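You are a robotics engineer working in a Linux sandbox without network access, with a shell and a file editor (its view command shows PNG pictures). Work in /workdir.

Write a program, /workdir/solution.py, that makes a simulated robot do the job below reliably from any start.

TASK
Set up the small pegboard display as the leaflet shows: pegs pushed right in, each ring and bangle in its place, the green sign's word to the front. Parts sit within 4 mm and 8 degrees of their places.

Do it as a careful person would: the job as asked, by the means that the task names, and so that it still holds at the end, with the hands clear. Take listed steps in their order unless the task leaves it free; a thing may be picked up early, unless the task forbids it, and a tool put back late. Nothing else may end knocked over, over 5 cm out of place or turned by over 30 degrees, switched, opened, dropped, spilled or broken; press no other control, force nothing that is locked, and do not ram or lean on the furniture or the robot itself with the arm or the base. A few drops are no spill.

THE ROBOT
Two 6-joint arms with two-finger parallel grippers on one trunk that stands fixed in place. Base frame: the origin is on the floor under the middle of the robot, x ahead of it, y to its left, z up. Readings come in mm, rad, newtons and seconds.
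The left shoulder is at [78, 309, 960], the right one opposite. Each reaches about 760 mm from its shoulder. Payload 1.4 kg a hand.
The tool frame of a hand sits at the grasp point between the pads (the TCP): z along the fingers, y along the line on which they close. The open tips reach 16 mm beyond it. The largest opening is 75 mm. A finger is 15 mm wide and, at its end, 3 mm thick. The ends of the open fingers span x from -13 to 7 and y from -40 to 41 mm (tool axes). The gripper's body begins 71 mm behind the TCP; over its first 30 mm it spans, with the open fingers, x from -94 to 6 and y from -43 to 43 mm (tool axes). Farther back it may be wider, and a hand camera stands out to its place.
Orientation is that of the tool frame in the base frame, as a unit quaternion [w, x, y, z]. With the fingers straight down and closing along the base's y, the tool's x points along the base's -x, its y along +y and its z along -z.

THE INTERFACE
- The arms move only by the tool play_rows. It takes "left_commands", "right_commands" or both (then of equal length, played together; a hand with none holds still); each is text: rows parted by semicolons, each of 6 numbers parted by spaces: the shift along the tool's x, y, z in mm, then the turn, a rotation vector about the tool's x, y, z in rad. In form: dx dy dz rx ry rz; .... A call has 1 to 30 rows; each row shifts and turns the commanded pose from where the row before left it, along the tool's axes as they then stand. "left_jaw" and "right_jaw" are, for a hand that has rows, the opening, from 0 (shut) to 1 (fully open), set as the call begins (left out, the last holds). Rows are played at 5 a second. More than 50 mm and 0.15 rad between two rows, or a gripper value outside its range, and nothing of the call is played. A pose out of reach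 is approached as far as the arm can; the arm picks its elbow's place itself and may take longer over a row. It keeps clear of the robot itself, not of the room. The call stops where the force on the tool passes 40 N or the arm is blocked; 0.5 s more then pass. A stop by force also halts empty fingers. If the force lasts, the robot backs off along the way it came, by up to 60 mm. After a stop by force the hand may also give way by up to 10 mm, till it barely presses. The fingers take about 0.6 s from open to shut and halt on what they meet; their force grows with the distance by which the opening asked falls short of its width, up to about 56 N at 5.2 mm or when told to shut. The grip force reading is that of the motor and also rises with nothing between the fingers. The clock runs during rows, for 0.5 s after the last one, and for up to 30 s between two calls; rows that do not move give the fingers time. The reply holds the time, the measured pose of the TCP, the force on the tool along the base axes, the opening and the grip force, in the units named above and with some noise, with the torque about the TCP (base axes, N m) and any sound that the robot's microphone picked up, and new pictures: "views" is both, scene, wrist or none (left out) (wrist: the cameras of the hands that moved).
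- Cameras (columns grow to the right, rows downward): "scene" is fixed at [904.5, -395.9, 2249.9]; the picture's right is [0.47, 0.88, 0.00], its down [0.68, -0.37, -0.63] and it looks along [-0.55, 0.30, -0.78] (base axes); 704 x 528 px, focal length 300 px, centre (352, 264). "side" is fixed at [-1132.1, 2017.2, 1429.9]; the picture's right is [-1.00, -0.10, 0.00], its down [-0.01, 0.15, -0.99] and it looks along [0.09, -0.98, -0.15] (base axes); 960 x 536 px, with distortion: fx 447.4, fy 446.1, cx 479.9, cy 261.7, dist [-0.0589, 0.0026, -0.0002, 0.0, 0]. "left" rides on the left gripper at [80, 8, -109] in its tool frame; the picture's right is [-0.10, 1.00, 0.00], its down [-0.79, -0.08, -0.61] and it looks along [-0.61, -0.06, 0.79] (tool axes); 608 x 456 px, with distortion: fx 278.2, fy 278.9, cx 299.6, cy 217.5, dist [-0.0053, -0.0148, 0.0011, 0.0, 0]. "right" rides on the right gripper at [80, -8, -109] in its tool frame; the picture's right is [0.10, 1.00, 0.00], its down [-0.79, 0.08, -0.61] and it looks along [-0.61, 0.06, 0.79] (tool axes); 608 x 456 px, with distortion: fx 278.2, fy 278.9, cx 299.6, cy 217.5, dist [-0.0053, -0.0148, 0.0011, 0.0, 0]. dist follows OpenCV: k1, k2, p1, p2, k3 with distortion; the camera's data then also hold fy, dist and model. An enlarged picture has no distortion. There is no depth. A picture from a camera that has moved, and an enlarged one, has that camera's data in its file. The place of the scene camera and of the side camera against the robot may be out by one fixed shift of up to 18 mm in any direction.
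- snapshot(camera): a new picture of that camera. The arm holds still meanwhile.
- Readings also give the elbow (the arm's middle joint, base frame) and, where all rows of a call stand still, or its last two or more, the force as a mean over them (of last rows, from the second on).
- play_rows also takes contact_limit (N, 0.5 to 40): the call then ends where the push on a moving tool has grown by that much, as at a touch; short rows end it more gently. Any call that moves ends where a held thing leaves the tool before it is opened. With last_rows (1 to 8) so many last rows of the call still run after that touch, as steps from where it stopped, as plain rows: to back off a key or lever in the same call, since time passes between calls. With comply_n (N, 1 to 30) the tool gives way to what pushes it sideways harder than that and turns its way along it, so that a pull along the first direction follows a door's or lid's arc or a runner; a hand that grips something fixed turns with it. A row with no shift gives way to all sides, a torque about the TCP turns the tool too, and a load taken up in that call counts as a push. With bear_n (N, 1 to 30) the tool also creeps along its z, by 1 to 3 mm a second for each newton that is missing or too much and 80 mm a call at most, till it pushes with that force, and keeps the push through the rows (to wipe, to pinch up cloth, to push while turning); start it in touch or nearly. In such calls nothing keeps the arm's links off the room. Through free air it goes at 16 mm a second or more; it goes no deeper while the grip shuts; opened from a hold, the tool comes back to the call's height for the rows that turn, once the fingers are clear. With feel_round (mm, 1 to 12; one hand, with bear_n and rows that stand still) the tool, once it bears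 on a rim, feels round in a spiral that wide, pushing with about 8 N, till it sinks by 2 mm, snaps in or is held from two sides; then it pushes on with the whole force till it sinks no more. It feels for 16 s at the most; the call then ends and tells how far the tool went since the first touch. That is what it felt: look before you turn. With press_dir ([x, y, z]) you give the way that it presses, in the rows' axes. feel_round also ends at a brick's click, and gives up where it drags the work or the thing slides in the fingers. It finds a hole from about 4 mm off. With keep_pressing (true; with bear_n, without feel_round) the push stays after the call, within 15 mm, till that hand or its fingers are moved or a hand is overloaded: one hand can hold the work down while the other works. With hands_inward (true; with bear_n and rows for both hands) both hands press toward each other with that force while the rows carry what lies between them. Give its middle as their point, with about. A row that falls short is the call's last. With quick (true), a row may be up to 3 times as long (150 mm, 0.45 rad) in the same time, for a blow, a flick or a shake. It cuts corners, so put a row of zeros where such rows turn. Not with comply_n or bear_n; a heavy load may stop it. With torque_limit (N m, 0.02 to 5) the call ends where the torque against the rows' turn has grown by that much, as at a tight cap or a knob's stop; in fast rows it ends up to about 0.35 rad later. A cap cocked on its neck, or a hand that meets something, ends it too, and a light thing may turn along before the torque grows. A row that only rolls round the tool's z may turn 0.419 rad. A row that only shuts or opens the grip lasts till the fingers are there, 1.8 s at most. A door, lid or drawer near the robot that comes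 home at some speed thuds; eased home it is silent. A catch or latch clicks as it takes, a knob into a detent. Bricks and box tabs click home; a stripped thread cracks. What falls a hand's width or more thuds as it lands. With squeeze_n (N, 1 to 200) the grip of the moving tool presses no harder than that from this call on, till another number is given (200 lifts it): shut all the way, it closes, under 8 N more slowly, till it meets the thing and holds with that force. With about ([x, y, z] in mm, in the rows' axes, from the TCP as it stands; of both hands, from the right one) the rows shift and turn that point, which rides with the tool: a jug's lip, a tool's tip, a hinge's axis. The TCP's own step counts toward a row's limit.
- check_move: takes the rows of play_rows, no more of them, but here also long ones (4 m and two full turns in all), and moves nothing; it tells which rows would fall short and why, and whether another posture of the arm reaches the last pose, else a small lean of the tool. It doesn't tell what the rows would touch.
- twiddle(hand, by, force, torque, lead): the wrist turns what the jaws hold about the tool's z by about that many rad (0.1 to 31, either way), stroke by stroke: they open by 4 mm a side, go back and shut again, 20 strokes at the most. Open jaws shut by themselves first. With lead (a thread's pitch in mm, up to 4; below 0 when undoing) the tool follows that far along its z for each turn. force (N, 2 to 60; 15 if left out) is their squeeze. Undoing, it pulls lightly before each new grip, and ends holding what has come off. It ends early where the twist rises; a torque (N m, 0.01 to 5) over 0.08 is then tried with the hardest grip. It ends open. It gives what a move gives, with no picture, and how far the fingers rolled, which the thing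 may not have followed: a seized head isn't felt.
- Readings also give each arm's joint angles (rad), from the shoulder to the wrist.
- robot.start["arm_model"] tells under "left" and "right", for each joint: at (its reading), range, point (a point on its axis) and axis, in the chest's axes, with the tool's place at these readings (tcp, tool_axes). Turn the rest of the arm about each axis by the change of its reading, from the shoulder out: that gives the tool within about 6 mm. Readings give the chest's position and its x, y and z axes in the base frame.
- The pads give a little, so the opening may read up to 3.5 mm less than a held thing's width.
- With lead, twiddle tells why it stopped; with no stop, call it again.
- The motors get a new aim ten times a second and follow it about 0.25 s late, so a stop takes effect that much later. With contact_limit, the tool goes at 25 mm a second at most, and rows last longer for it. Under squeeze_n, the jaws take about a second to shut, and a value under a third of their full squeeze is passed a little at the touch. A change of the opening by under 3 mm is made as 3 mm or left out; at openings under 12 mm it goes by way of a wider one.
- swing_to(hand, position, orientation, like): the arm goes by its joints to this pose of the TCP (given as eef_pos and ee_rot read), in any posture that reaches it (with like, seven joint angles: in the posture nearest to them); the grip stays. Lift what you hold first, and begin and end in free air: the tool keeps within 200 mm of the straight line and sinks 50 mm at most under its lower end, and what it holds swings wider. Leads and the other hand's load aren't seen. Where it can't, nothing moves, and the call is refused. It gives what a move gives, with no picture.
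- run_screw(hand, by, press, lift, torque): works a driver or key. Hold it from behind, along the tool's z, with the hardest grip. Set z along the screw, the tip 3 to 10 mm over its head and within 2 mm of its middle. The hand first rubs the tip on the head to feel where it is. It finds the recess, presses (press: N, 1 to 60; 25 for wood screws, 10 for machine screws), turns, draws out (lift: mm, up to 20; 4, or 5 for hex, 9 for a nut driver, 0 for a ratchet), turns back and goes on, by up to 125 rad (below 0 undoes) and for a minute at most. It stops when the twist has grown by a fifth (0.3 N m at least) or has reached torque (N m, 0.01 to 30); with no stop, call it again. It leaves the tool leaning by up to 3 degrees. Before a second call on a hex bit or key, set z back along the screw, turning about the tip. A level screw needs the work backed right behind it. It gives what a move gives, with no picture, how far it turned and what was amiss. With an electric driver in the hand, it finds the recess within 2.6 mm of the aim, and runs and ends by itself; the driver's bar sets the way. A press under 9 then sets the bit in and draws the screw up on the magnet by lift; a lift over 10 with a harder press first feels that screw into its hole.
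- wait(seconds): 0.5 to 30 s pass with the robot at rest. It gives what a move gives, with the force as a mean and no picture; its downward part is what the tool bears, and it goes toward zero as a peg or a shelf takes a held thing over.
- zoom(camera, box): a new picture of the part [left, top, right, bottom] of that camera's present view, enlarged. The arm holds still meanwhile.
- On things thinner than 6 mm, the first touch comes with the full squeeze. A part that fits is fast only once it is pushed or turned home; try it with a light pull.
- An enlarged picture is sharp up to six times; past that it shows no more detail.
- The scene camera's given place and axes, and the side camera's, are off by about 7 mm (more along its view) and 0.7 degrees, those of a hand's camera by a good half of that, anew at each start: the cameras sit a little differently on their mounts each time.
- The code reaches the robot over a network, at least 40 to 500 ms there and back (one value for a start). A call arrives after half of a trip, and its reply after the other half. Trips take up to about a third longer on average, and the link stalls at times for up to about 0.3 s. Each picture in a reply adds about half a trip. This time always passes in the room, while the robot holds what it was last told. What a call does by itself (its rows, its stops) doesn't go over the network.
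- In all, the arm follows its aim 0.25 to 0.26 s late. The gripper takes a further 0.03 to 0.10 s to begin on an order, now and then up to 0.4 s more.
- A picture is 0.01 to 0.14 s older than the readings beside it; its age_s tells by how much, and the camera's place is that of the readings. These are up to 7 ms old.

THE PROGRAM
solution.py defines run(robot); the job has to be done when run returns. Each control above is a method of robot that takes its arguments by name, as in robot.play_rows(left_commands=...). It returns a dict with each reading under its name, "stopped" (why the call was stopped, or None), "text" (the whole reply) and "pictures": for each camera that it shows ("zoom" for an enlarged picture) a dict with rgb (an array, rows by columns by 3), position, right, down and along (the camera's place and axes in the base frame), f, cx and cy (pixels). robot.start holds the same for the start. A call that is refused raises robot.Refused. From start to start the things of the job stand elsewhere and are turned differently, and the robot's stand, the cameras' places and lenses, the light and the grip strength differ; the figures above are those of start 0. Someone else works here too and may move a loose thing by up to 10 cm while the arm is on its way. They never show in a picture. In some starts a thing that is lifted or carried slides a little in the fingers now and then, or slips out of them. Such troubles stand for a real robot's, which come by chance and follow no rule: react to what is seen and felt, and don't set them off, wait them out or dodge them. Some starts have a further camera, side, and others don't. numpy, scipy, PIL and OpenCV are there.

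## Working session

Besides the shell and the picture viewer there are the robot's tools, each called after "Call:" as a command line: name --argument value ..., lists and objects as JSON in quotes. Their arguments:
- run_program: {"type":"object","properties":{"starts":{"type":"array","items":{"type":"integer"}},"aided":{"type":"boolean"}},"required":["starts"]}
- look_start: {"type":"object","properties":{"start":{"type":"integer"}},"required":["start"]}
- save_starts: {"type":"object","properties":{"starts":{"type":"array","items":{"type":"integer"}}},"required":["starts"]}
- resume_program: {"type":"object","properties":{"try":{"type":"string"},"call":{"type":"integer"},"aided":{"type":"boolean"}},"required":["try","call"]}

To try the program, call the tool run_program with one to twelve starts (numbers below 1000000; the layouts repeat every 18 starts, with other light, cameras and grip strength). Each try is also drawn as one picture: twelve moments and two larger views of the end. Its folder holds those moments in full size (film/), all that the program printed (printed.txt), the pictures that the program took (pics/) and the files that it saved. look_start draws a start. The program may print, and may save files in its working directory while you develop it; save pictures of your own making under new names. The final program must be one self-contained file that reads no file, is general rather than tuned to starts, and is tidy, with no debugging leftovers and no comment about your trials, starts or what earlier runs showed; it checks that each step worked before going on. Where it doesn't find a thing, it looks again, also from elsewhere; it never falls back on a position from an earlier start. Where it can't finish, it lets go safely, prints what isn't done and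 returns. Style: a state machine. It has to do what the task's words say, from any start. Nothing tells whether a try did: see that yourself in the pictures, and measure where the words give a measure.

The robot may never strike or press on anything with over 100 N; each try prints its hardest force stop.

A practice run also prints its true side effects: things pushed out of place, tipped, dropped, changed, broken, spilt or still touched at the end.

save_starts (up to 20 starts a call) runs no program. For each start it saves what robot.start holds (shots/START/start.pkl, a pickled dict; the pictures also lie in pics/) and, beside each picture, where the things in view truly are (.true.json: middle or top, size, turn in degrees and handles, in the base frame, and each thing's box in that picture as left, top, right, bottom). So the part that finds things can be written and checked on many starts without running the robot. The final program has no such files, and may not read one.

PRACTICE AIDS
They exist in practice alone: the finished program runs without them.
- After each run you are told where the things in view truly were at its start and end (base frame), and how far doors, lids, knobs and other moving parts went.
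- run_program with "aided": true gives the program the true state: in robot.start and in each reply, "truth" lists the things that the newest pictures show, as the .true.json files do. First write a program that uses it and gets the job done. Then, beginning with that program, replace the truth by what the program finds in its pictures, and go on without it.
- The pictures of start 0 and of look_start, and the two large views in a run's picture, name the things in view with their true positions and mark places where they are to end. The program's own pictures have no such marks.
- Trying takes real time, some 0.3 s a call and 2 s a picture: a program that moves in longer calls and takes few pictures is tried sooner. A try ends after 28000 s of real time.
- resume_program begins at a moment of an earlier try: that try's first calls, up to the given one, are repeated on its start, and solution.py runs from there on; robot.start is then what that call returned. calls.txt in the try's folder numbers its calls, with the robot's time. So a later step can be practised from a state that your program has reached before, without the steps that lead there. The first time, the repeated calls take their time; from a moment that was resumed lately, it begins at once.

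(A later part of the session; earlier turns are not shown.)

```bash
cd /workdir; cat dev/act.py
```

```text
from plan import *
#BEGIN


# ---------------------------------------------------------------- looking

# How freely a mounted thing may shift (mm) along and turn (degrees) about the display's axes.
PLAY = {"board": (3, 3, 1, 0.3, 1.5, 1), "peg": (4, 0.3, 0.3, 0.1, 1.2, 0.8), "shelf": (3, 0.7, 0.7, 0.5, 2, 1),
        "cone": (2, 2, 0.7, 2, 2, 0.1), "ring": (0.7, 0.7, 2.5, 4, 4, 0.1), "bangle": (4, 1, 0.7, 0.1, 3, 5),
        "sign": (0.7, 4, 1.5, 1.5, 2, 0.5)}
# The same for things that are held, in the tool's axes.
HELD_PLAY = {"peg": (1.2, 0.6, 1.2, 2.5, 5, 0.1), "bangle": (2, 0.8, 2, 4, 2.5, 1.5), "cone": (1.2, 0.6, 1.2, 0.6, 0.8, 0.6)}


class Lost(Trouble):
    """A thing is not where it was thought to be."""

    def __init__(self, thing, text="the %s is not where it was"):
        super().__init__(text % thing.kind)
        self.thing = thing


def around(thing, margin):
    return apply(thing.pose, CORNERS * (thing.shape.half + margin))


def picture(arm, points=None):
    """A picture from the hand at rest, enlarged round some points if they are given."""
    arm.rest(2)
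    if points is not None:
        wide = View(arm, arm.robot.start["pictures"][arm.name])
        pixels = np.clip(wide.project(points), 0, wide.size)
        half = np.clip(np.max(np.ptp(pixels, axis=0) / wide.size), 1 / 6, 1) * wide.size / 2
        middle = np.clip((pixels.min(0) + pixels.max(0)) / 2, half, wide.size - half)
        if half[0] < 0.42 * wide.size[0]:
            box = [int(v) for v in np.r_[middle - half, middle + half]]
            return View(arm, arm.robot.zoom(camera=arm.name, box=box)["pictures"]["zoom"])
    return View(arm, arm.robot.snapshot(camera=arm.name)["pictures"][arm.name])


def looseness(bench, thing, viewer, reach):
    """How freely a thing may shift (mm) and turn (degrees) along and about the axes of a frame, and that frame."""
    if thing.holder:
        play = HELD_PLAY.get(thing.family, (2, 0.8, 2, 1.5, 2.5, 1.5))
        return play if thing.holder is viewer else (2, 2, 2, 1.5, 1.5, 1.5), thing.holder.pose @ shift(z=8)
    if thing.carrier is None:
        return resting_play(thing.kind, thing.pose, reach)
    pivot = apply(thing.pose, {"board": (0, 0, -105), "peg": (0, 0, 28)}.get(thing.family, (0, 0, 0)))
    scale = max(reach / 9, 1) ** np.array([1, 1, 0, 0, 0, 1]) if thing is bench.board else 1
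    return np.multiply(PLAY[thing.family], scale), pose(bench.foot.pose[:3, :3], pivot)


def sight(bench, thing, views, reach=6.0):
    """Refits a thing where it is thought to be; tells whether the pictures bear it out, or None if it is hidden."""
    ringed = thing.kind == "cone" and len(bench.riders(thing)) > 1
    T, screens = thing.pose, bench.screens(*bench.riders(thing) if ringed else [thing], size=0)
    play, frame = looseness(bench, thing, views[0].arm, reach)

    def variants(best):
        """Other poses to start from: a held thing may have swivelled or slid between the pads, long things also fit
        fairly well when slid along, a cone may stand on the rim of its recess, and holes are found only from close by."""
        S, slips, poor = best.pose, [], best.merit < (0.55 if ringed else 0.88 if thing.kind == "shelf" else 0.7)
        if thing.holder and (thing.kind == "peg" or poor):
            slips = [turn("y", a) for a in (-16, -8, 8, 16)]
            if poor:
                slips += [turn("y", a) for a in (-32, -24, 24, 32)] + [shift(-6), shift(6), shift(z=6), shift(z=12)]
                slips += [turn("x", a) for a in (-4, 4) if thing.kind == "peg"]
            slips = [frame @ slip @ inv(frame) @ T for slip in slips]
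        if thing.kind == "peg":
            return slips + [S @ shift(z=z) for z in (-5, 5)]
        if thing.kind == "cone" and thing.carrier is bench.shelf:
            return [T @ shift(z=-22) @ turn(axis, a) @ shift(z=24) for axis in "xy" for a in (-9, 9)]
        if thing.carrier is bench.foot:
            ticks = 7 * np.arange(-(reach // 7), reach // 7 + 1)
            return [T @ shift(x, y) for x in ticks for y in ticks]
        slides = (-30, -20, -10, 10, 20, 30) if thing.carrier is None else (-6, 6) * (thing.kind == "sign")
        return slips + [S @ shift(y=y) for y in slides if thing.shape.half[1] > 60]

    # Between the fingers the glossy cone shows hardly any colour, and its outline may fade away.
    glossy = thing.kind == "cone" and thing.holder
    colour = None if ringed or glossy else thing.colour
    found = careful_fit(RINGED if ringed else thing.shape, colour, T, views, play, reach, screens, frame, variants)
    away = np.linalg.norm(found.pose[:3, 3] - T[:3, 3])
    if found.seen < 24:
        return None
    if found.merit < 0.48 + np.clip(0.03 * (away - 3), 0, 0.2):
        return None if glossy else False
    if thing.holder is views[0].arm and thing.kind != "peg":
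        # A part that is half hidden is measured worse than it was in free air.
        thing.seen = max(thing.seen, found.seen)
        if found.seen < 0.8 * thing.seen and away < 4:
            return True
    if thing.carrier is bench.foot:
        bench.foot.put(standing(spot_of(found.pose @ inv(SEAT))))
    thing.put(found.pose, thing.carrier)
    return True


def track(bench, thing, views, reach=6.0):
    """Sights a thing, and widens the search as long as the pictures speak against it."""
    shows = sight(bench, thing, views, reach)
    if shows is False and reach < (20 if thing.shape.half.max() > 100 else 12):
        return track(bench, thing, views, reach + min(reach, 8) + 2)
    return shows


def relocate(bench, thing, views, area):
    """Searches an area of the bench for a thing that has been moved or has fallen; tells whether it was found."""
    others = [t.pose[:3, 3] for t in bench.things if t is not thing and t.kind == thing.kind]
    screens, best, T = bench.screens(*bench.riders(thing)), 0.55, None
    for way in range(len(KINDS[thing.kind][2])):
        for found in find(thing.kind, views, area, len(others) + 1, screens, way=way):
            if all(np.linalg.norm(found.pose[:3, 3] - p) > 15 for p in others):
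                fits = [refine(thing.kind, found.pose, [view], screens, 3.0) for view in views]
                support = sum(f.support * f.seen for f in fits) / (sum(f.seen for f in fits) + 15)
                if support > best:
                    best, T = support, found.pose
    if T is None:
        return False
    if thing.kind == "sign":
        T = faced(T, views, screens)
    if thing.carrier is bench.foot:
        T = max(T @ thing.likes(), key=lambda S: S[:3, 0] @ thing.pose[:3, 0])
        bench.foot.put(standing(spot_of(T @ inv(SEAT))))
    thing.put(T, bench.foot if thing.carrier is bench.foot else None)
    return True


def vantage(arm, point, direction, distance, solids, screens):
    """A posture from which the hand's camera sees a point from about a direction and a distance."""
    random = np.random.default_rng(2)
    n = 4000
    back = unit(unit(np.array(direction, float)) + random.normal(0, 0.3, (n, 3)))
    away = distance * random.uniform(0.8, 1.4, n)
    across = unit(np.cross(back, random.normal(0, 1, (n, 3))))
    cameras = np.tile(np.eye(4), (n, 1, 1))
    cameras[:, :3] = np.stack([across, np.cross(-back, across), -back, point + away[:, None] * back], -1)
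    q = arm.solve(cameras @ turn("x", -20) @ inv(arm.mount))
    cost = np.sum((back - unit(np.array(direction, float))) ** 2, 1) * 8 + np.log(away / distance) ** 2 * 6 + 0.1 * np.abs(q[:, 5])
    order = np.array([k for k in np.argsort(cost) if arm.room(q[k]) > 0.08][:300], int)
    if len(order):
        order = order[(arm.clearance(q[order], solids) > 24) & (arm.apart(q[order]) > 40)]
    for k in order:
        if not hidden(cameras[k, :3, 3], point[None], screens)[0]:
            return q[k]
    return None


# ---------------------------------------------------------------- handling

FRICTION = 0.42
WEIGHTS = {"foot": 7.5, "board": 5.7, "shelf": 0.65, "sign": 0.9, "bangle": 0.2}


def holds(arm, grip):
    return grip.width - 4.5 < arm.gap < grip.width + 3


def attach(bench, thing, T, arm, grip):
    """Notes that an arm has taken a thing which lay at T; the pads have centred it."""
    local = inv(arm.pose) @ T
    local[1, 3] -= apply(local, grip.pose[:3, 3])[1]
    thing.put(arm.pose @ turn("x", grip.cant) @ local, arm)
    thing.grip, thing.seen, thing.failures = grip, 0, 0
    thing.tried[arm, grip] += 1
    bear(bench, thing)


def bear(bench, thing):
    """Has the arm allow for the bulk and the weight of what it holds."""
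    arm = thing.holder
    arm.load = np.vstack([rider.balls(inv(arm.pose) @ rider.pose) for rider in bench.riders(thing)])
    arm.forces = {"weight": (thing.local[:3, 3], WEIGHTS.get(thing.family, 0.1) * UP)}


def unload(arm):
    arm.load, arm.forces = np.zeros((0, 4)), {}


def move(arm, goal, step=15.0, **options):
    """Moves straight to a pose; a stop on the way is a trouble."""
    if not arm.line(goal, step, **options) or arm.short_of(goal):
        raise Trouble("the %s arm was held up" % arm.name)


def yield_to(arm, goal, step=4.0):
    """Aims at a pose without leading the joints, so that what the hand touches can guide it."""
    if not arm.send(arm.spaced([arm.aim(arm.to_read(arm.solve(goal)))], step)):
        raise Trouble("the %s arm was stopped" % arm.name)


def close_in(arm, goal, back, tolerance=1.2):
    """Brings the fingers exactly to a pose, from a direction; if they land on something, they back off and aim anew."""
    for again, limit in ((False, 3.5), (True, 6.0)):
        if again:
            move(arm, moved(arm.pose, 9 * back), 10.0)
            arm.settle(moved(goal, 11 * back), (0, 0, 10), 1.5, 25.0)
        move(arm, moved(goal, 3 * back), 10.0)
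        if arm.settle(goal, (0, 0, 10), tolerance, 25.0) < limit:
            return
    raise Trouble("the fingers of the %s hand do not get to their place" % arm.name)


def tilted(thing, place, vertex, shift_by, about_x, about_y):
    """The tool pose with the held thing near its place, tilted about one of its vertices."""
    return place @ pose(p=np.add(vertex, shift_by)) @ turn("x", about_x) @ turn("y", about_y) @ pose(p=-vertex) @ inv(thing.local)


def seat_board(arm, board, place):
    """Puts one corner of the tilted board into the slot, against its corner, and then rights the board."""
    vertex = np.array([-9, 130 * arm.sign, -117.5])
    tip, weight = apply(board.local, vertex), arm.forces["weight"]

    def at(x, y, depth, about_x, about_y):
        return tilted(board, place, vertex, (x, y * arm.sign, 28 - depth), -about_x * arm.sign, -about_y)

    move(arm, at(4, -5, -8, 3, 10))
    arm.settle(at(4, -5, -8, 3, 10), tip, 1.5, 100)
    move(arm, at(4, -5, 8, 3, 10), 3.0, learn=0)
    arm.forces["press"] = (tip, place[:3, :3] @ [-1.5, 1.5 * arm.sign, -1.5])
    for step in ((8, 3, 10), (9, 3, 7), (11, 3, 4), (13, 3, 2), (14, 3, 0), (15, 2, 0), (17, 1, 0), (22, 0, 0), (30, 0, 0)):
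        yield_to(arm, at(0, 0, *step))
    arm.forces = {"weight": weight}
    yield_to(arm, at(0, 0, 40, 0, 0))
    arm.forces = {"press": (np.zeros(3), -12 * UP)}
    arm.rest()


def rock_down(arm, board, place):
    """Holds a board that binds right over its slot and rocks it, so that it goes down."""
    home, arm.forces = place @ inv(board.local), {"press": (np.zeros(3), -2 * UP)}
    arm.rest()
    wiggle(arm, np.zeros(3), moved(home, (arm.pose - home)[2, 3] * UP), moved(home, -2 * UP), place[:3, :2].T, 4.0)
    arm.rest(2)


def seat_sign(arm, sign, place):
    """Lays the front lip of the tilted sign against the board's face and then rights the sign."""
    side = np.sign(inv(sign.local)[1, 3] - 100 * inv(sign.local)[1, 2] + 1e-6)
    vertex = np.array([-9.8, 70 * side, -22.3])
    tip = apply(sign.local, vertex)

    def at(x, depth, about_x, about_y):
        return tilted(sign, place, vertex, (x, 0, 14 - depth), -about_x * side, -about_y)

    move(arm, at(-5, -4, 2, 13))
    arm.settle(at(-5, -4, 2, 13), tip, 0.8, 70)
    for step in ((-5, 5.5, 2, 13), (3.5, 6, 2, 13), (3.5, 6.5, 2, 7), (3, 7.5, 2, 2), (3, 8, 2, 0), (2, 9, 1, 0),
                 (1.5, 11, 0, 0), (0.8, 13, 0, 0)):
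        move(arm, at(*step), 3.0, learn=0)


def give(bench, peg):
    """How far the board may lean back at the height of a peg before it stands firm."""
    return 2.0 + 0.03 * (peg.pose[2, 3] - bench.foot.pose[2, 3])


def sunk(peg, view, place):
    """How deep a peg is in its hole, told by how much of its thin end shows against the board."""
    near, z = unit(apply(inv(peg.pose), view.eye) * [1, 1, 0]), np.arange(23.5, 38.6, 0.5)
    lines = [apply(peg.pose, 4.9 * near + z[:, None] * UP), apply(peg.pose, 7 * near + (z[:, None] - 22) * UP),
             apply(place, circle(21.5 * UP, *np.eye(3)[:2], 15.0, len(z))[0])]
    end, body, board = tint(view.sample(view.blurred(0.5), np.array(lines))) * [0.3, 1, 1]
    showing = np.linalg.norm(end - np.median(board, 0), axis=1) - np.linalg.norm(end - np.median(body, 0), axis=1)
    return 38.8 - z[np.cumsum(np.r_[0, showing[:-1]]).argmax()]


def wiggle(arm, point, start, end, across, sway, phase=0.0, rows=28):
    """Goes from one pose to another while the wrist sways a point of the tool to all sides in the plane of two axes."""
    n = np.arange(1, rows + 1)
    heading, size = phase + np.pi * n / rows, sway * np.sin(np.pi * n / 3.5)
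    path = arm.solve(np.array([moved(end, max(0, 1 - 1.4 * k / rows) * (start - end)[:3, 3]) for k in n]))
    levers = across @ jacobian(arm.base, arm.q, apply(arm.pose, point))[:3, 3:5]
    path[:, 3:5] += np.c_[np.cos(heading), np.sin(heading)] * size[:, None] @ np.linalg.pinv(levers, 0.15).T
    commands = arm.lead(path)[0][1::2]
    if not arm.send(np.vstack([arm.spaced(commands[:1], 30.0), commands[1:]])):
        raise Trouble("the %s arm was stopped" % arm.name)


def seat_peg(bench, arm, peg, place):
    """Rubs the peg's tip lightly on the hole and works it in; after a miss it backs off and aims anew.

    place() gives the peg's present place. Positions are those of the tip, from the mouth of the hole."""
    def at(position):
        return place() @ pose(p=position - 17.3 * UP) @ inv(peg.local)

    def tip():
        return apply(peg.local, (0, 0, 38.8))

    def look():
        view = picture(arm, apply(peg.pose, CORNERS * [60, 60, 42] + [0, 0, 10]))
        if not holds(arm, peg.grip):
            raise Lost(peg)
        if not track(bench, bench.board, [view]):
            raise Lost(bench.board)
        sight(bench, peg, [view], 4.0)
        return view, apply(inv(place()) @ arm.pose, tip()) - 21.5 * UP

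    # One camera tells the distance along its line of sight least well; a touch shows where the face seems to be.
    face, drift = -0.9, np.zeros(3)
    for attempt in range(7):
        move(arm, at(-5 * UP), 6.0, learn=0)
        ray = 21.5 * UP - apply(inv(place()), look()[0].eye)
        mouth = face * ray / ray[2]
        arm.settle(at(mouth - 1.5 * UP), tip(), 0.7, 20.0, tries=7)
        start, reached, stalls = mouth - drift, 0.0, 0
        arm.forces["press"] = (tip(), 1.0 * place()[:3, 2])
        while stalls < (3 if reached else 1):
            end = start + UP * (min(6.5, 17.5 - reached) if reached else give(bench, peg) / 2)
            wiggle(arm, tip(), at(start), at(end), place()[:3, :2].T, 3.3 + 0.3 * attempt + stalls, 0.9 * (attempt + stalls))
            view, start = look()
            depth = sunk(peg, view, place())
            if min(depth, start[2] + 1.5) > 12:
                return
            entered = depth > 2.9 or (min(depth, start[2]) > 1.1 and np.hypot(*start[:2]) < 1.6)
            stalls, reached = (0, depth) if entered and depth > reached + 1 else (stalls + 1, reached)
        del arm.forces["press"]
        move(arm, moved(arm.pose, -(reached + 4) * place()[:3, 2]), 3.0, learn=0)
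        if not reached:
            face = (face + np.clip(start[2], -2.5, 1.5)) / 2
            drift = np.clip(0.5 * drift + 0.3 * (start - mouth), -2, 2) * [1, 1, 0]
    raise Trouble("a peg does not find its hole")


def press_peg(bench, arm, peg, place, extra):
    """Pushes a peg right in with the tips of the shut fingers, which sway so that it does not bind."""
    axis, R, tip = place[:3, 2], arm.pose[:3, :3], np.array([5.0, 0, 16])
    home = pose(R, apply(place, (0, 0, -39)) - 1.5 * UP - R @ tip)
    clear = moved(home, (min((inv(place) @ peg.pose)[2, 3], 0) - 3.5) * axis)
    move(arm, moved(clear, -7 * axis))
    arm.grip(0, rows=4)
    arm.settle(clear, tip, 1.0, 10.0)
    wiggle(arm, tip, clear, moved(home, (0.75 * give(bench, peg) + extra) * axis), place[:3, :2].T, 1.5, rows=21)


def shove(arm, start, by):
    """Pushes slowly with the tips of the shut fingers from a pose on, and draws them back."""
    close_in(arm, start, -start[:3, 2], 0.8)
    for goal in (moved(start, by), moved(start, UP)):
        move(arm, goal, 1.5, learn=0)


def lower(arm, thing, place, heights=(4.0, 0.0), push=0.0):
    """Brings the held thing down to its place, centring it at each of some heights, and pushes it on (N)."""
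    goal, middle = place @ inv(thing.local), thing.local[:3, 3]
    move(arm, moved(goal, (heights[0] + 2) * UP), 6.0)
    for height in heights:
        limit, tries = (2.5 + 0.1 * height, 10) if height > 0 else (4.0, 3)
        if all(arm.settle(moved(goal, height * UP), middle, 0.8, 30.0, np.diag([1, 1, 0.6]), tries) > limit for _ in range(2)):
            raise Trouble("the %s does not come down to its place" % thing.kind)
    if push:
        arm.forces["press"] = (middle, -push * UP)
        arm.rest(3)


def drag(arm, foot, grip, way):
    """Slides the pinched foot along a way of spots. The arm bears part of its weight and makes up for the friction."""
    soles, ahead, aim = CORNERS[::2] * [50, 135, 17], np.zeros(3), spot_of(foot.pose)
    local = inv(arm.pose) @ foot.pose
    lift = 3.0 if abs(grip.pose[1, 3]) > 60 else 5.0
    shares = np.maximum(WEIGHTS["foot"] - lift * (1 + soles[:, 1] * grip.pose[1, 3] / 135 ** 2), 0) / 4
    for spot in list(way[4:-2:4]) + [way[-1]] * 3:
        headings = unit(apply(standing(spot), soles) - apply(foot.pose, soles))
        arm.forces = dict(enumerate(zip(apply(local, soles), FRICTION * shares[:, None] * headings)))
        arm.forces["weight"] = (np.array([0, 0, 12.0]), lift * UP)
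        path = arm.solve(standing(sweep(aim, spot + ahead)[1:]) @ inv(local))
        if arm.room(path).min() < -0.02 or not arm.follow(path, 6.0, learn=0):
            return
        aim = spot + ahead
        foot.put(standing(spot_of(arm.pose @ local)))
        lag = spot_gap(spot_of(foot.pose), spot)
        if not holds(arm, grip) or np.any(np.abs(lag) > [35, 35, 14]):
            return
        if np.all(spot == way[-1]) and np.all(np.abs(lag) < [3, 4, 1.2]):
            return
        ahead = np.clip(ahead + 0.8 * lag, [-20, -20, -10], [20, 20, 10])
```

```bash
cd /workdir; head -400 dev/job.py
```

```text
from act import *
from collections import Counter
from contextlib import suppress
from enum import Enum, auto
from itertools import product
#BEGIN


# ---------------------------------------------------------------- the job

SURVEY = {
    "right": [[-0.34, -0.23, 2.52, 0.54, 0.75, 1.67], [0.59, 0.58, 1.29, 0.74, 1.14, 1.46],
              [1.01, 0.34, 1.33, 1.12, 1.49, 0.37], [0.29, 0.54, 1.17, 1.2, 1.81, -0.19],
              [0.88, 0.69, 0.84, 1.11, 1.96, -1.36], [0.56, 0.32, 1.38, 1.26, 2.06, -1.69],
              [1.35, -0.16, 2.02, 1.26, 2.31, -1.6], [1.34, -0.8, 2.34, 0.92, 2.13, -1.59],
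              [1.1, 0.21, 2.22, 0.79, 2.3, -1.15], [1.24, 0.33, 2.3, -0.3, 2.42, -1.72],
              [0.72, 0.09, 2.54, -0.3, 2.03, -1.58], [0.4, -0.3, 2.2, 0.6, 1.57, 0.0]],
    "left": [[0.39, -0.24, 2.05, 0.85, 2.32, -1.57], [0.22, 0.09, 1.68, 1.29, 2.26, -1.71],
             [-0.62, 0.72, 0.9, 0.99, 1.86, -1.77], [-0.85, 0.55, 1.0, 1.27, 1.69, 0.12],
             [-0.16, 0.28, 1.16, 1.33, 1.53, 0.3], [-1.4, 0.34, 1.31, 1.33, 1.03, 1.41],
             [-0.87, 0.57, 1.12, 0.8, 1.27, 1.72], [-1.3, 0.21, 1.67, 1.27, 0.93, 1.53],
             [-1.12, 0.48, 2.11, -0.05, 0.72, 1.59], [-1.4, 0.1, 2.35, -0.2, 1.0, 1.3],
             [-1.32, -0.5, 2.25, 1.13, 0.77, 1.6], [-0.7, -0.5, 2.0, 0.9, 1.57, 0.0]]}
# Until the bench has been seen, the arms keep out of where low things, the board and the leaflet may stand.
UNSEEN = [Box(shift(665, 0, 750), (535, 1000, 50)), Box(shift(515, 325, 845), (315, 175, 145)),
          Box(shift(885, 0, 840), (315, 1000, 140))]
PATIENCE = 8
# The cost of putting a ring on a mounted cone from which on that is rather done on the bench.
AWKWARD = 4.0
# For things that are lowered into place: the heights (mm) at which they are centred, and the push (N) that seats them.
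DESCENTS = {"shelf": ((6, 1.5, -1), 0), "ring": ((19, 9, 1.5), 2), "cone": ((7, 2.5, -0.5), 1), "bangle": ((3, 0), 0)}
# The pegs droop, which brings what stands on them forward; so it is nudged toward the board (mm) before it is let go.
NUDGES = {"shelf": 3.5, "cone": 2.0}
# By how many millimetres and degrees a thing may be off at the first go.
LIMITS = {"peg": (2.0, 6.5), "ring": (2.8, 5.5), "cone": (3.2, 4.5), "bangle": (2.6, 6.5)}


def parked(arm):
    return np.array([0.6 * arm.sign, -0.6, 1.9, 1.2, np.pi / 2, 0])


class Goal:
    """Where a thing is to go: its final pose on another thing, or a pose at which it rests on the bench."""

    def __init__(self, thing, host, local):
        self.thing, self.host, self.local, self.final = thing, host, local, host is not None
        self.placed, self.done, self.early, self.allowance = False, False, False, np.zeros(3)
        self.picks = self.rests = self.misses = self.pushes = 0

    @property
    def place(self):
        return self.local if self.host is None else self.host.pose @ self.local

    def station(self, board):
        return destination(self.thing, self.place, board) if self.final else lying(self.thing, self.place)

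    def aim(self, tool):
        """The shift off its place with which the thing is let go, in the axes of what it goes on.

        A bangle tends toward the side of the camera."""
        if not self.final:
            return np.zeros(3)
        R = self.host.pose[:3, :3]
        if self.thing.family == "bangle":
            return R @ (self.allowance * [1, 1, 0] + [0.7, -1.6 * R[:, 1] @ tool[:3, 0], 0])
        return R @ [1.0 * (self.thing.kind == "shelf"), 0, 0]

    def misfit(self):
        """Distance (mm) and angle (degrees) of the thing from its place."""
        off = inv(self.place) @ self.thing.pose
        if isinstance(self.thing.shape, Turned):
            angle = np.degrees(np.arccos(min(abs(off[2, 2]) if self.thing.shape.bore else off[2, 2], 1)))
        else:
            angle = min(np.degrees(np.linalg.norm(log((off @ like)[:3, :3]))) for like in self.thing.likes())
        return np.linalg.norm(off[:3, 3]), angle

    def wants_push(self, at_end):
        """Whether a peg stands proud, or a cone is due to be pushed back from where it has crept on the sloping shelf."""
        if self.thing.kind == "peg":
            return self.pushes < 2 and (self.thing.local - self.local)[0, 3] < -1.6
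        return self.thing.kind == "cone" and at_end and not self.pushes

    def sits(self, leniency):
        """Whether the thing is in its place; with a leniency of 1 the limits are nearly those of the task."""
        limits = np.array(LIMITS.get(self.thing.family, (2.8, 6.5)))
        return bool(np.all(self.misfit() < limits + min(leniency, 1) * ((3.8, 7.8) - limits)))


def leaflet(bench):
    """The steps of the leaflet in their order."""
    board = bench.board
    return ([Goal(board, bench.foot, SEAT)]
            + [Goal(peg, board, peg_place(hole)) for peg, hole in zip(bench.all("peg"), PEG_HOLES)]
            + [Goal(bench.shelf, board, SHELF_PLACE)]
            + [Goal(cone, bench.shelf, recess) for cone, recess in zip(bench.all("cone"), RECESSES)]
            + [Goal(ring, cone, RING_PLACE) for ring, cone in zip(bench.all("ring"), bench.all("cone"))]
            + [Goal(bangle, board, bangle_place(bangle.kind)) for bangle in bench.all("bangle")]
            + [Goal(bench.sign, board, SIGN_PLACE)])


class State(Enum):
    SURVEY = auto()
    PREPARE = auto()
    SLIDE = auto()
    CHOOSE = auto()
    PICK = auto()
    CARRY = auto()
    HAND_OVER = auto()
    PLACE = auto()
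    PRESS = auto()
    CHECK = auto()
    RECOVER = auto()
    SEARCH = auto()
    INSPECT = auto()
    TIDY = auto()
    FINISH = auto()


class Job:
    """The state machine. Each state is the method of its name and returns the next state."""

    def __init__(self, robot):
        self.arms = left, right = [Arm(robot, "left"), Arm(robot, "right")]
        left.other, right.other = right, left
        self.bench, self.steps, self.untidy = None, [], []
        self.step = self.goal = self.like = self.meeting = self.viewer = self.trouble = self.missing = None
        self.corners, self.course, self.aside, self.prepared, self.inspected, self.slides = None, [], None, False, False, 0
        self.exits, self.troubles, self.visits = {left: [], right: []}, Counter(), Counter()

    def run(self, state=State.SURVEY):
        while state is not None:
            state = self.enter(state)

    def enter(self, state):
        self.visits[self.step] += 1
        if self.visits[self.step] > 15 * PATIENCE:
            state = State.FINISH
        try:
            return getattr(self, state.name.lower())()
        except Trouble as trouble:
            print("%s: %s" % (state.name.lower(), trouble))
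            self.trouble = trouble
            return None if state is State.FINISH else State.RECOVER

    # ------------------------------------------------------------ helpers of the states

    def withdraw(self, arm):
        """Backs out of a tight place by the way that was noted on coming in."""
        exits, self.exits[arm] = self.exits[arm], []
        for T, then in zip(exits, exits[1:] + exits[-1:]):
            move(arm, T)
            if len(arm.load) and np.linalg.norm((then - T)[:2, 3]) > 10:
                arm.settle(T, (0, 0, 10), 1.5, 10.0, tries=5)

    def park(self, arm):
        self.withdraw(arm)
        if np.abs(arm.q - parked(arm)).max() > 0.15:
            arm.go(parked(arm), self.bench.solids())

    def travel(self, arm, goal):
        """Takes an arm, with what it holds, by a free way to a pose or posture."""
        held = next((t for t in self.bench.things if t.holder is arm), None)
        self.withdraw(arm)
        if not any(t.holder is arm.other for t in self.bench.things):
            self.park(arm.other)
        if held is self.bench.board or (held and len(self.bench.riders(held)) > 1):
            arm.go(goal, self.bench.solids(), 20.0, upright=held.local[:3, 2])
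        else:
            arm.go(goal, self.bench.solids(), 35.0)

    def stand_by(self, arm):
        """Takes the board that an arm holds out of the way."""
        q = upright_postures(arm, self.bench.board.held_by(), [340 * arm.sign])
        if len(q):
            self.travel(arm, q[np.argmax(np.minimum(100 * arm.room(q), arm.clearance(q, self.bench.solids())))])

    def planned_board(self):
        """The pose that the board has or will have in the foot."""
        if self.bench.board.carrier is self.bench.foot:
            return self.bench.board.pose
        return (standing(self.corners[-1]) if self.corners else self.bench.foot.pose) @ SEAT

    def step_of(self, thing):
        return next(step for step in self.steps if step.thing is thing)

    def transfer(self, ease=0.0):
        """The planner for the thing in turn; if that is only being moved aside, it plans ahead for its real turn."""
        if self.aside is None:
            return Transfer(self.bench, self.arms, self.step.thing, self.step.station(self.planned_board()), ease=ease)
        return self.ahead(self.step.thing, ease)

    def ahead(self, thing, ease):
        """The planner for a thing at the time when all that goes before it in the leaflet is mounted."""
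        bench, B = self.bench, self.planned_board()
        F = B @ inv(SEAT)
        feet = [F] if bench.board.carrier is bench.foot else [F, drifted(F)]
        T = dict(display(bench, F))[thing]
        return Transfer(bench, self.arms, thing, destination(thing, T, B), later(bench, feet, thing), ease)

    def early_ring(self, step):
        """The step of a cone's ring if that has yet to go on, and no hand could well do so on the shelf."""
        ring = next((s for s in self.steps if s.thing.kind == "ring" and s.host is step.thing and not s.done), None)
        if ring is not None and not ring.early:
            cost = self.ahead(ring.thing, 1.0 * step.done).least_cost()
            ring.early = np.isinf(cost) if step.done else cost > AWKWARD
        return ring if ring is not None and ring.early else None

    def approach(self, arm, thing, grip, station, like):
        """Brings the open hand round a thing, looking at it on the way; tells whether it had stayed in its place."""
        self.withdraw(arm)
        arm.escape(self.bench.solids())
        arm.grip(grip.opening, rows=2)
        seen = thing is self.missing
        for hover in (1, 0):
            before, stops = thing.pose, station().backed(station().poses[like] @ grip.pose)
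            if hover:
                self.travel(arm, stops[hover])
                viewer = self.watcher(arm, thing, before, -0.2) if thing is self.bench.board else arm
            else:
                move(arm, stops[hover])
            self.exits[arm] = list(stops[1:])
            shows = (track if hover else sight)(self.bench, thing, [picture(viewer, around(thing, 40 if hover else 15))])
            seen = seen or shows
            if shows is False or not (hover or seen):
                raise Lost(thing)
            if np.linalg.norm(thing.pose[:3, 3] - before[:3, 3]) > 7:
                return False
        tool = station().poses[like] @ grip.pose
        self.exits[arm] = list(station().backed(tool))
        back = unit(self.exits[arm][0][:3, 3] - tool[:3, 3])
        thing.missed.append(tool)
        if thing.kind == "foot":
            close_in(arm, moved(tool, 8 * back), back)
            move(arm, tool, 4.0, learn=0)
        else:
            close_in(arm, tool, back)
        return True

    def point_at(self, thing, station, grips):
        """Brings an empty hand before a mounted thing that is to be pushed; returns the arm and the grip for that."""
        costs = np.array([rate(arm, grips, station, self.bench.solids(thing), 0.7) for arm in self.arms])
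        if np.isinf(costs.min()):
            raise Trouble("no hand gets at the %s" % thing.kind)
        side, way, like = np.unravel_index(costs.argmin(), costs.shape)
        arm, hovers = self.arms[side], list(station.backed(station.poses[like] @ grips[way].pose))
        self.withdraw(arm)
        arm.grip(grips[way].opening, rows=4)
        self.travel(arm, hovers[1])
        self.exits[arm] = hovers
        return arm, grips[way]

    def inspect_hand(self, thing):
        """Measures how a thing sits in the hand. The board is too near the hand's camera for that."""
        view = picture(thing.holder, around(thing, 10))
        if not holds(thing.holder, thing.grip):
            raise Lost(thing)
        if thing is not self.bench.board:
            track(self.bench, thing, [view])
        bear(self.bench, thing)

    def view_from(self, point, direction, distance, screens):
        """Brings the camera of an empty hand to see a point from about a direction, or else another; returns that arm."""
        free = [arm for arm in self.arms if not any(t.holder is arm for t in self.bench.things)]
        free.sort(key=lambda arm: np.linalg.norm(arm.base[:3, 3] - point - distance * unit(direction)))
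        for hiding, angle, arm in product((screens, []), (0, -1, 1, -2, 2), free):
            q = vantage(arm, point, rot(angle * UP) @ direction, distance, self.bench.solids(), hiding)
            if q is not None:
                self.travel(arm, q)
                return arm
        raise Trouble("no camera gets the view that is needed")

    def watcher(self, arm, thing, T, slant=0.4):
        """Brings the other hand's camera to face the board or the sign at T, which an arm's own camera sees only edge-on."""
        other, tall = arm.other, thing is self.bench.board
        front = T[:3, 0] * np.sign(T[:3, 0] @ (other.base - T)[:3, 3])
        direction = front + slant * other.sign * np.cross(front, UP) + (0.5 if tall else 0.1) * UP
        q = vantage(other, apply(T, (0, 0, -60 if tall else -30)), direction, 290.0, self.bench.solids(), [])
        if q is None:
            raise Trouble("the other hand cannot see the %s" % thing.kind)
        self.withdraw(other)
        other.go(q, self.bench.solids())
        return other

    def observe(self, viewer, goal, again=False):
        """Measures a thing near its place and the thing that it goes on, both in one picture; tells whether it shows."""
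        thing, host, bench = goal.thing, goal.host, self.bench
        points = np.vstack([around(thing, 8), apply(goal.place, CORNERS * (thing.shape.half + 8))])
        if host is bench.board:
            span = [9, 135, 90] if thing is bench.sign else [9, 55, 55]
            points = np.vstack([points, apply(host.pose, CORNERS * span + goal.local[:3, 3] * [0, 1, 1])])
        if host in bench.riders(bench.shelf):
            points = np.vstack([points, around(bench.shelf, 4)])
        view = picture(viewer, points)
        if thing.holder and not holds(thing.holder, thing.grip):
            raise Lost(thing)
        for bearer in (bench.board, bench.shelf):
            if host in bench.riders(bearer)[1:]:
                track(bench, bearer, [view])
        # From above, and past the ring in the hand, a cone shows only that it is there, not how it stands.
        topped = thing.kind == "ring" and thing.holder and host is not None
        if host is not None and not (topped and again):
            local = host.local
            if track(bench, host, [view]) is False:
                raise Lost(host)
            host.local = local if topped and host.carrier else host.local
        shows = track(bench, thing, [view])
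        if thing.holder and shows is False and (goal.final or thing.failures < 2):
            raise Lost(thing)
        return shows

    # ------------------------------------------------------------ the states

    def survey(self):
        left, right = self.arms
        rounds, views = self.troubles[None], []
        if not rounds:
            left.follow([left.q - [0, 0.3, 0, 0, 0, 0]])
        left.go(parked(left), UNSEEN)
        for arm in (right, left):
            for q in SURVEY[arm.name]:
                # Each further round looks from somewhat other places.
                others = q + np.random.default_rng(rounds).normal(0, 0.12 * (rounds > 0), (40, 6))
                good = (arm.clearance(others, UNSEEN) > 15) & (arm.room(others) > 0.1) & (arm.apart(others) > 50)
                arm.go(others[good.argmax()] if good.any() else q, UNSEEN)
                views.append(picture(arm))
            arm.go(parked(arm), UNSEEN)
        calibrate(views)
        balance(views)
        things = [Thing(kind, T) for kind, T in inventory(views)]
        missing = Counter({kind: COUNTS.get(kind, 1) for kind in KINDS}) - Counter(t.kind for t in things)
        if missing:
            raise Trouble("not seen: " + ", ".join(missing))
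        self.bench = Bench(things, views)
        self.steps = leaflet(self.bench)
        for arm in self.arms:
            arm.postures = easy_postures(arm)
        return State.PREPARE

    def prepare(self):
        """Gets the foot to where the arms reach all of the display, and fetches what the display would shut in."""
        bench, here = self.bench, spot_of(self.bench.foot.pose)
        self.step, self.aside = self.steps[0], None
        for lead in self.arms[::side_of(bench.foot.pose) if self.slides else 1]:
            if self.corners is None:
                self.corners = foot_plan(bench, lead, 0.6 + 0.2 * self.slides)
        if self.corners is None:
            raise Trouble("there is no place for the foot at which the arms reach all of the display")
        while self.corners and np.all(np.abs(spot_gap(here, self.corners[0])) < np.array([5, 7, 2]) * (1 + self.slides / 10)):
            self.corners.pop(0)
        # Where the mat has no room to clear all of the way at once, it is cleared leg by leg.
        self.course, cramped = [here], any(step.picks > 3 for step in self.steps[1:])
        for corner in self.corners[:1] if cramped else self.corners:
            self.course += list(sweep(self.course[-1], corner)[1:])
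        gaps = rim_gaps([self.course[2:] or self.course])
        blocking = [s for s in self.steps[1:] if len(self.course) > 2 and gaps(s.thing.solids())[0] < (4 if s.picks else 8)]
        F, keep_out = self.planned_board() @ inv(SEAT), [Box(S, FOOT.half + 10) for S in standing(self.course[::-2])]
        for step in sorted(self.steps[1:], key=lambda s: (s not in blocking, -s.thing.shape.half.max())):
            if step in blocking or (step.picks < 2 and taking(bench, self.arms, F, step.thing) > SHUT_IN):
                if Transfer(bench, self.arms, step.thing, None, ease=0.5).can_take():
                    self.step, self.aside = step, keep_out
                    return State.PICK
        self.prepared = not self.corners
        return State.CHOOSE if self.prepared else State.SLIDE

    def slide(self):
        bench, foot = self.bench, self.bench.foot
        self.slides += 1
        arm, grip, n = stroke(bench, self.arms, self.course)
        corners, self.corners = self.corners, None
        if arm is None or self.slides > 3 * PATIENCE:
            raise Trouble("no hand can slide the foot")
        if self.approach(arm, foot, grip, lambda: Station(foot.pose, [0 * UP]), 0):
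            arm.grip(0)
            if holds(arm, grip):
                drag(arm, foot, grip, self.course[:n])
            unload(arm)
            arm.grip(grip.opening)
            self.exits[arm] = [moved(arm.pose, d) for d in ABOVE]
            self.withdraw(arm)
            if not track(bench, foot, [picture(arm)]):
                raise Lost(foot)
            # The plan holds as long as the foot gets on along its course.
            offs = [np.abs(spot_gap(spot_of(foot.pose), spot) / (15, 15, 8)) for spot in self.course[:n]]
            k = int(np.argmin(np.linalg.norm(offs, axis=1)))
            if k and offs[k].max() < 1:
                passed = [any(np.allclose(spot_gap(c, spot), 0) for spot in self.course[:k + 2]) for c in corners[:-1]]
                self.corners = corners[sum(passed):]
        return State.PREPARE

    def choose(self):
        if not self.prepared:
            return State.PREPARE
        self.step, self.aside = next((s for s in self.steps if not s.done), None), None
        if self.step is not None and self.step.placed:
            return State.CHECK
        # Once the bangles hang, the parts under them are out of reach.
        if not self.untidy and (self.step is None or self.step.thing is self.bench.all("bangle")[0]):
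            if not self.inspected:
                return State.INSPECT
            self.untidy = [step for step in self.steps if step.done and step.wants_push(self.step is None)]
```

```bash
cd /workdir; tail -n +401 dev/job.py
```

```text
        if self.untidy:
            return State.TIDY
        if self.step is None:
            return State.FINISH
        thing = self.step.thing
        riders = [t for t in self.bench.riders(thing)[1:] if t.kind != "ring"]
        if riders and thing is self.bench.board:
            return State.FINISH
        if thing.kind == "ring" and not thing.holder and self.early_ring(self.step_of(self.step.host)):
            riders = [self.step.host]
        if riders:
            self.step, self.aside = self.step_of(riders[-1]), []
        return State.CARRY if self.step.thing.holder else State.PICK

    def pick(self):
        detours = self.step.rests if self.aside is None else self.step.picks
        bench, thing, plan = self.bench, self.step.thing, self.transfer(min(self.troubles[self.step] / 2 + detours / 3, 1))
        self.step.picks += 1
        thing.visited.append(thing.pose[:3, 3])
        best = plan.pick() if self.aside is None else (np.inf, None, None, None)
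        if np.isfinite(best[0]) and self.early_ring(self.step):
            self.step = self.early_ring(self.step)
            return State.CHECK if self.step.placed else State.PICK
        if np.isinf(best[0]) or thing.missed:
            best = min(best, plan.by_rest(self.aside).pick(), key=lambda choice: choice[0])
        arm, grip, like = best[1:]
        if arm is None:
            raise Lost(thing, "no hand can take the %s")
        if not self.approach(arm, thing, grip, lambda: source(bench, thing)[0], like):
            return State.PICK
        station = source(bench, thing)[0]
        arm.grip(0, grip.squeeze)
        if not holds(arm, grip):
            arm.grip(grip.opening)
            raise Lost(thing)
        attach(bench, thing, station.poses[like], arm, grip)
        thing.missed.pop()
        self.step.placed = self.step.done = False
        self.exits[arm] = [moved(arm.pose, d) for d in station.way]
        self.withdraw(arm)
        return State.CARRY

    def carry(self):
        """Measures how the thing sits in the hand and decides how it gets on from there."""
        thing, plan = self.step.thing, self.transfer(min(0.7 + self.troubles[self.step] / 4, 1.2))
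        arm = thing.holder
        self.inspect_hand(thing)
        due = self.aside is None and self.prepared and not self.early_ring(self.step)
        # After two failures with this grip, the thing is set down and taken anew if that can be done.
        state = due and (thing.failures < 2 or thing is self.bench.board) and self.way_on(plan)
        if not state and thing is self.bench.board:
            self.prepared, self.corners, self.troubles[self.step] = False, None, self.troubles[self.step] + 1
            self.stand_by(arm)
            return State.PREPARE if self.troubles[self.step] < PATIENCE else State.FINISH
        state = state or self.way_on(plan.by_rest(self.aside)) or (due and self.way_on(plan))
        if not state:
            raise Trouble("the %s cannot be set down" % thing.kind)
        return state

    def way_on(self, plan):
        """The state that takes the held thing on to the goal of a transfer, if there is one."""
        thing, grip = plan.thing, plan.thing.held_by()
        costs = plan.placing(thing.holder, [grip])[0]
        if np.isfinite(costs.min()):
            like = int(costs.argmin())
            rest = Goal(thing, None, plan.goal.poses[like] @ grip.pose @ thing.local)
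            self.goal, self.like = (self.step, like) if plan.final else (rest, 0)
            return State.PLACE
        cost, *self.meeting = plan.handing(thing.holder, grip)
        return State.HAND_OVER if np.isfinite(cost) else None

    def hand_over(self):
        bench, thing, (posture, grip, like) = self.bench, self.step.thing, self.meeting
        giver, taker = thing.holder, thing.holder.other
        self.travel(giver, posture)
        self.inspect_hand(thing)
        tool = thing.pose @ like @ grip.pose
        taker.grip(grip.opening, rows=2)
        self.travel(taker, tool @ shift(z=-55))
        self.exits[taker] = [tool @ shift(z=-55)]
        if thing is not bench.board and not track(bench, thing, [picture(taker, around(thing, 10))]):
            raise Lost(thing)
        tool = thing.pose @ like @ grip.pose
        close_in(taker, tool, -tool[:3, 2], 1.0)
        taker.grip(0)
        if not holds(taker, grip):
            taker.grip(grip.opening)
            raise Trouble("the other hand misses the %s" % thing.kind)
        opening, self.exits[taker] = thing.grip.opening, []
        attach(bench, thing, thing.pose @ like, taker, grip)
        unload(giver)
        taker.rest()
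        giver.grip(opening)
        self.exits[giver] = [giver.pose @ shift(z=-55)]
        self.park(giver)
        return State.CARRY

    def place(self):
        bench, goal, thing = self.bench, self.goal, self.goal.thing
        arm = thing.holder

        def station():
            return goal.station(self.planned_board())

        def stops():
            return [moved(station().poses[self.like] @ inv(thing.local), d) for d in station().way]

        self.travel(arm, stops()[1])
        viewer = self.watcher(arm, thing, goal.place) if goal.final and thing.kind in ("board", "sign") else arm
        planned = thing.local
        self.observe(viewer, goal)
        if differ(planned, thing.local, 10, 10):
            raise Trouble("the %s has shifted in the hand" % thing.kind)
        self.exits[arm], first, misses = stops()[1:], goal.place, []
        move(arm, stops()[0])
        for _ in range(3):
            self.observe(viewer, goal, True)
            if differ(first, goal.place, 9, 180):
                raise Trouble("the place of the %s has moved" % thing.kind)
            if np.linalg.norm(thing.pose[:3, 3] - (stops()[0] @ thing.local)[:3, 3]) < 4.0:
                break
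            misses.append(arm.settle(stops()[0], thing.local[:3, 3], 1.5, 30.0))
            if len(misses) > 1 and min(misses) > 6 and not goal.final:
                raise Trouble("something is in the way of the %s" % thing.kind)
        self.exits[arm] = stops()
        place = moved(station().poses[self.like], goal.aim(arm.pose))
        if goal.final and thing is bench.board:
            seat_board(arm, thing, place)
            self.sink_board(arm, viewer, goal)
        elif goal.final and thing is bench.sign:
            seat_sign(arm, thing, place)
            self.centre_sign(arm, viewer, goal)
        elif goal.final and thing.kind == "peg":
            seat_peg(bench, arm, thing, lambda: station().poses[self.like])
        else:
            lower(arm, thing, place, *DESCENTS[thing.family] if goal.final else ())
        if goal.final and thing.kind in NUDGES:
            move(arm, moved(place @ inv(thing.local), NUDGES[thing.kind] * bench.board.pose[:3, 0] - UP), 3.0, learn=0)
        unload(arm)
        arm.rest()
        if thing.family in ("cone", "ring", "bangle") and not goal.final:
            thing.put(shift(*apply(thing.pose, thing.shape.z[0] * UP)[:2], TABLE - thing.shape.z[0]))
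        else:
            thing.put(goal.place if goal.final and thing.kind != "peg" else thing.pose, goal.host)
        goal.placed, self.inspected, self.viewer = True, False, viewer
        self.exits[arm] = list(station().backed(arm.pose))
        arm.grip(thing.grip.opening)
        if goal.final and thing.kind == "peg":
            return State.PRESS
        self.withdraw(arm)
        if goal.final:
            return State.CHECK
        self.viewer = None
        self.step.rests += self.aside is None
        if self.observe(arm, goal) is False:
            raise Lost(thing)
        return State.CHOOSE

    def press(self):
        """Pushes a peg right in, with the hand that has just had it if there is one."""
        bench, step, arm = self.bench, self.step, self.viewer
        if arm is None or not self.exits[arm]:
            arm = self.point_at(step.thing, step.station(bench.board.pose), PRESSING)[0]
            self.observe(arm, step)
        press_peg(bench, arm, step.thing, step.place, min(1.5 * step.misses, 4))
        step.thing.put(step.place, step.host)
        self.withdraw(arm)
        self.viewer, self.inspected = arm, False
        return State.CHECK

    def sink_board(self, arm, viewer, goal):
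        """Sees to it that the board is so deep in the slot that it can be let go."""
        board, foot = goal.thing, goal.host
        for last in (False, False, True):
            if (board.pose - goal.place)[2, 3] < 20:
                # A board that is in the slot has drawn the foot along.
                foot.put(standing(spot_of(board.pose @ inv(SEAT))))
            self.observe(viewer, goal)
            height = (board.pose - goal.place)[2, 3]
            if last or not 4 < height < 24:
                break
            rock_down(arm, board, goal.place)
        if differ(board.pose, goal.place, 13, 4):
            raise Trouble("the board has not gone into the slot")

    def centre_sign(self, arm, viewer, goal):
        """Slides the sign along the board's edge to the middle and presses it down."""
        sign = goal.thing
        for _ in range(3):
            self.observe(viewer, goal)
            off = (inv(goal.place) @ sign.pose)[:3, 3]
            if off[2] > 7:
                raise Trouble("the sign does not straddle the board")
            if abs(off[1]) < 1.0:
                break
            axes = goal.place[:3, :3].T
            arm.settle(moved(goal.place @ inv(sign.local), UP), sign.local[:3, 3], 0.7, 40.0, axes * [[0.3], [1], [0.3]], 6)
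        arm.forces = {"press": (sign.local[:3, 3], -3 * UP)}
        arm.rest()

    def check(self):
        """Measures whether a thing that has been let go sits in its place.

        Cones and rings show that only from the front, and a lean toward the camera only in a second look from aside."""
        step, thing, viewer, self.viewer = self.step, self.step.thing, self.viewer, None
        side, stacked = (-1) ** self.troubles[step], thing.kind in ("cone", "ring")
        if viewer is None or stacked or not self.observe(viewer, step):
            if not self.observe(self.facing(step, 0.5 * side), step):
                raise Lost(thing)
        if stacked and not step.sits(step.misses / 4):
            self.observe(self.facing(step, -1.2 * side), step)
        step.done = step.sits(step.misses / 4) or step.misses >= 6
        for seated in [s for s in self.steps if s.thing.kind == "cone" and s.done and s.sits(1)]:
            # The recess tells better than the picture how a cone stands in it.
            seated.thing.put(seated.place @ shift(NUDGES["cone"] / 2), seated.host)
        return State.CHOOSE if step.done else self.redo(step)

    def facing(self, step, slant):
        """Brings a camera in front of the place of a step; returns its arm."""
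        point = apply(step.place, -36 * UP * (step.thing.kind == "peg"))
        direction = self.planned_board()[:3, :3] @ (-1, slant, 0.6 + 0.25 * (self.troubles[step] // 2))
        return self.view_from(point, direction, 220.0, self.bench.screens(step.thing, step.host))

    def redo(self, step):
        print("the %s is off by %.1f mm and %.0f degrees" % (step.thing.kind, *step.misfit()))
        self.step, step.done, step.misses = step, False, step.misses + 1
        step.placed = step.thing.kind == "peg" and step.misfit()[0] < 13
        step.allowance = np.clip(step.allowance - 0.6 * (inv(step.host.pose) @ step.thing.pose - step.local)[:3, 3], -3, 3)
        return State.PRESS if step.placed else State.CHOOSE

    def inspect(self):
        """Measures all mounted parts with both cameras at once; those that seem amiss are checked again."""
        bench, board, seen = self.bench, self.bench.board, {}
        self.step = None
        for arm in self.arms:
            self.park(arm)
        for arm in self.arms:
            direction = board.pose[:3, :3] @ (-1, 0.55 * arm.sign, 0.4)
            q = vantage(arm, apply(board.pose, (-30, 0, 15)), direction, 290.0, bench.solids(), TRUNK + [PLATFORM])
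            if q is not None:
                arm.go(q, bench.solids())
                if not track(bench, board, [picture(arm, around(board, 10))]):
                    raise Lost(board)
                seen[arm] = board.pose
        for step in [s for s in self.steps[1:] if s.done and seen]:
            for thing in [step.host] * (step.thing.kind == "ring") + [step.thing]:
                if step.thing.kind != "cone":
                    views = [picture(arm, around(thing, 14)).corrected(board.pose @ inv(B)) for arm, B in seen.items()]
                    shows = track(bench, thing, views)
            if shows is False or not step.sits(0.6):
                step.done, step.misses = False, max(step.misses, 3)
        self.inspected = True
        return State.CHOOSE

    def tidy(self):
        """Pushes the next thing that stands too far forward toward the board; a cone takes the shelf along."""
        bench = self.bench
        step = self.step = self.untidy.pop(0)
        step.pushes += 1
        if step.thing.kind == "peg":
            step.misses = max(step.misses, 1)
            return State.PRESS
        arm, grip = self.point_at(step.thing, Station(step.place, [11 * step.place[:3, 0]], BACK), SHOVING)
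        if not self.observe(arm, self.step_of(bench.shelf)):
            raise Lost(bench.shelf)
        move(arm, self.exits[arm][0])
        self.inspected = False
        gap = 1 + (SHELF_PLACE - bench.shelf.local)[0, 3]
        shove(arm, step.place @ grip.pose, (10 + gap) * step.place[:3, 0])
        bench.shelf.local = moved(bench.shelf.local, [gap, 0, 0])
        step.thing.put(step.place @ shift(1.5), step.host)
        self.withdraw(arm)
        return State.CHOOSE

    def recover(self):
        """Backs out, and goes on from where things now are."""
        self.troubles[self.step] += 1
        if self.troubles[self.step] > PATIENCE:
            return State.FINISH
        if self.bench is None:
            return State.SURVEY
        for thing in [t for t in self.bench.things if t.holder]:
            arm, thing.failures = thing.holder, thing.failures + 1
            if self.goal is not None and self.goal.thing is thing and not self.goal.final:
                thing.visited += [self.goal.place[:3, 3]] * 2
            arm.forces.pop("press", None)
            arm.rest(2)
            if not holds(arm, thing.grip):
                self.let_go(thing)
                step, self.trouble = self.step_of(thing), Lost(thing)
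                if step.misfit()[0] < 20:
                    thing.put(step.place, step.host)
                    step.placed = True
        for arm in self.arms:
            self.withdraw(arm)
        self.viewer = None
        if self.bench.board.holder and differ(self.bench.foot.pose, standing(self.course[-1]), 12, 4):
            self.prepared, self.corners = False, None
        if isinstance(self.trouble, Lost) and not self.trouble.thing.holder:
            self.missing = self.trouble.thing
            return State.SEARCH
        return self.resume()

    def resume(self):
        return State.CARRY if self.step and self.step.thing.holder else State.CHOOSE

    def search(self):
        """Looks for a missing thing: at its place if it was mounted, round about, and then all over the bench."""
        bench, self.untidy, self.inspected = self.bench, [], False
        thing = bench.board if self.missing is bench.board.carrier else self.missing
        if thing.carrier is not None and self.still_mounted(thing):
            return self.resume()
        here = np.r_[thing.pose[:2, 3], TABLE + KINDS[thing.kind][2][0][1]]
        rise, distance = (0.4, 330.0) if thing is bench.board else (1.0, 260.0)
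        near = tuple(here[[0, 0, 1, 1]] + np.array([-1, 1, -1, 1]) * (130 + thing.shape.half.max()))
        close = [(here, direction) for direction in ((-0.3, 0, rise), (-0.6, -0.7, rise), (-0.6, 0.7, rise))]
        wide = [(np.array([x, y, TABLE]), (-0.3, -y / 600, 1)) for y in (-330, -110, 110, 330) for x in (300, 600)]
        views = []
        for area, lookouts in ((near, close), (BENCH, wide)):
            for point, direction in lookouts:
                with suppress(Trouble):
                    views.append(picture(self.view_from(point, direction, distance, bench.screens(thing))))
            if views and relocate(bench, thing, views, area):
                break
        else:
            raise Lost(thing)
        for step in self.steps:
            if step.thing is thing and thing.carrier is None:
                step.placed = step.done = False
        if thing is bench.foot and bench.board.carrier is not thing:
            self.prepared, self.corners = False, None
        self.missing = next((t for t in bench.riders(thing)[1:] if thing.carrier is None and not track(bench, t, views)), None)
        if self.missing is None:
            self.missing = thing
            return self.resume()
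        return State.SEARCH

    def still_mounted(self, thing):
        """Looks from the front whether a thing is at its place after all."""
        bench = self.bench
        bearers = [t for t in (bench.board, bench.shelf, *bench.all("cone")) if thing in bench.riders(t)[1:]]
        for side in (0.1, -0.6, 0.6):
            with suppress(Trouble):
                direction = self.planned_board()[:3, :3] @ (-1, side, 0.5)
                arm = self.view_from(thing.pose[:3, 3], direction, 290.0, bench.screens(thing, *bearers))
                shows = [track(bench, t, [picture(arm, around(t, 25))]) for t in bearers + [thing]]
                if shows[-1]:
                    return True
        return False

    def finish(self):
        """Sets down whatever is still held, takes the hands away and tells what is left undone."""
        for thing in [t for t in (self.bench.things if self.bench else []) if t.holder]:
            self.let_go(thing)
        for arm in self.arms if self.bench else []:
            with suppress(Trouble):
                self.park(arm)
        for step in self.steps:
            if not (step.done and step.sits(1)):
                print("not done: the %s is not in its place" % step.thing.kind)

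    def let_go(self, thing):
        """Opens the hand that has had a thing; unless it is empty, that is done at a free place on the bench."""
        arm = thing.holder
        if arm.gap > 3:
            with suppress(Trouble):
                self.put_down(thing)
        thing.put(thing.pose)
        unload(arm)
        arm.grip(thing.grip.opening)

    def put_down(self, thing):
        bench, arm = self.bench, thing.holder
        places = [bench.racked] if thing is bench.board else free_spots(thing, bench.solids(), bench.foot.pose)
        rests = Station([T @ thing.likes() for T in places], [42 * UP])
        costs = rate(arm, [thing.held_by().shut()], rests, bench.solids(), 1.2)[0]
        if np.isfinite(costs.min(initial=np.inf)):
            self.travel(arm, moved(rests.poses[costs.argmin()] @ inv(thing.local), 42 * UP))
            lower(arm, thing, rests.poses[costs.argmin()])
            self.exits[arm] = list(rests.backed(arm.pose))


def run(robot):
    Job(robot).run()
```

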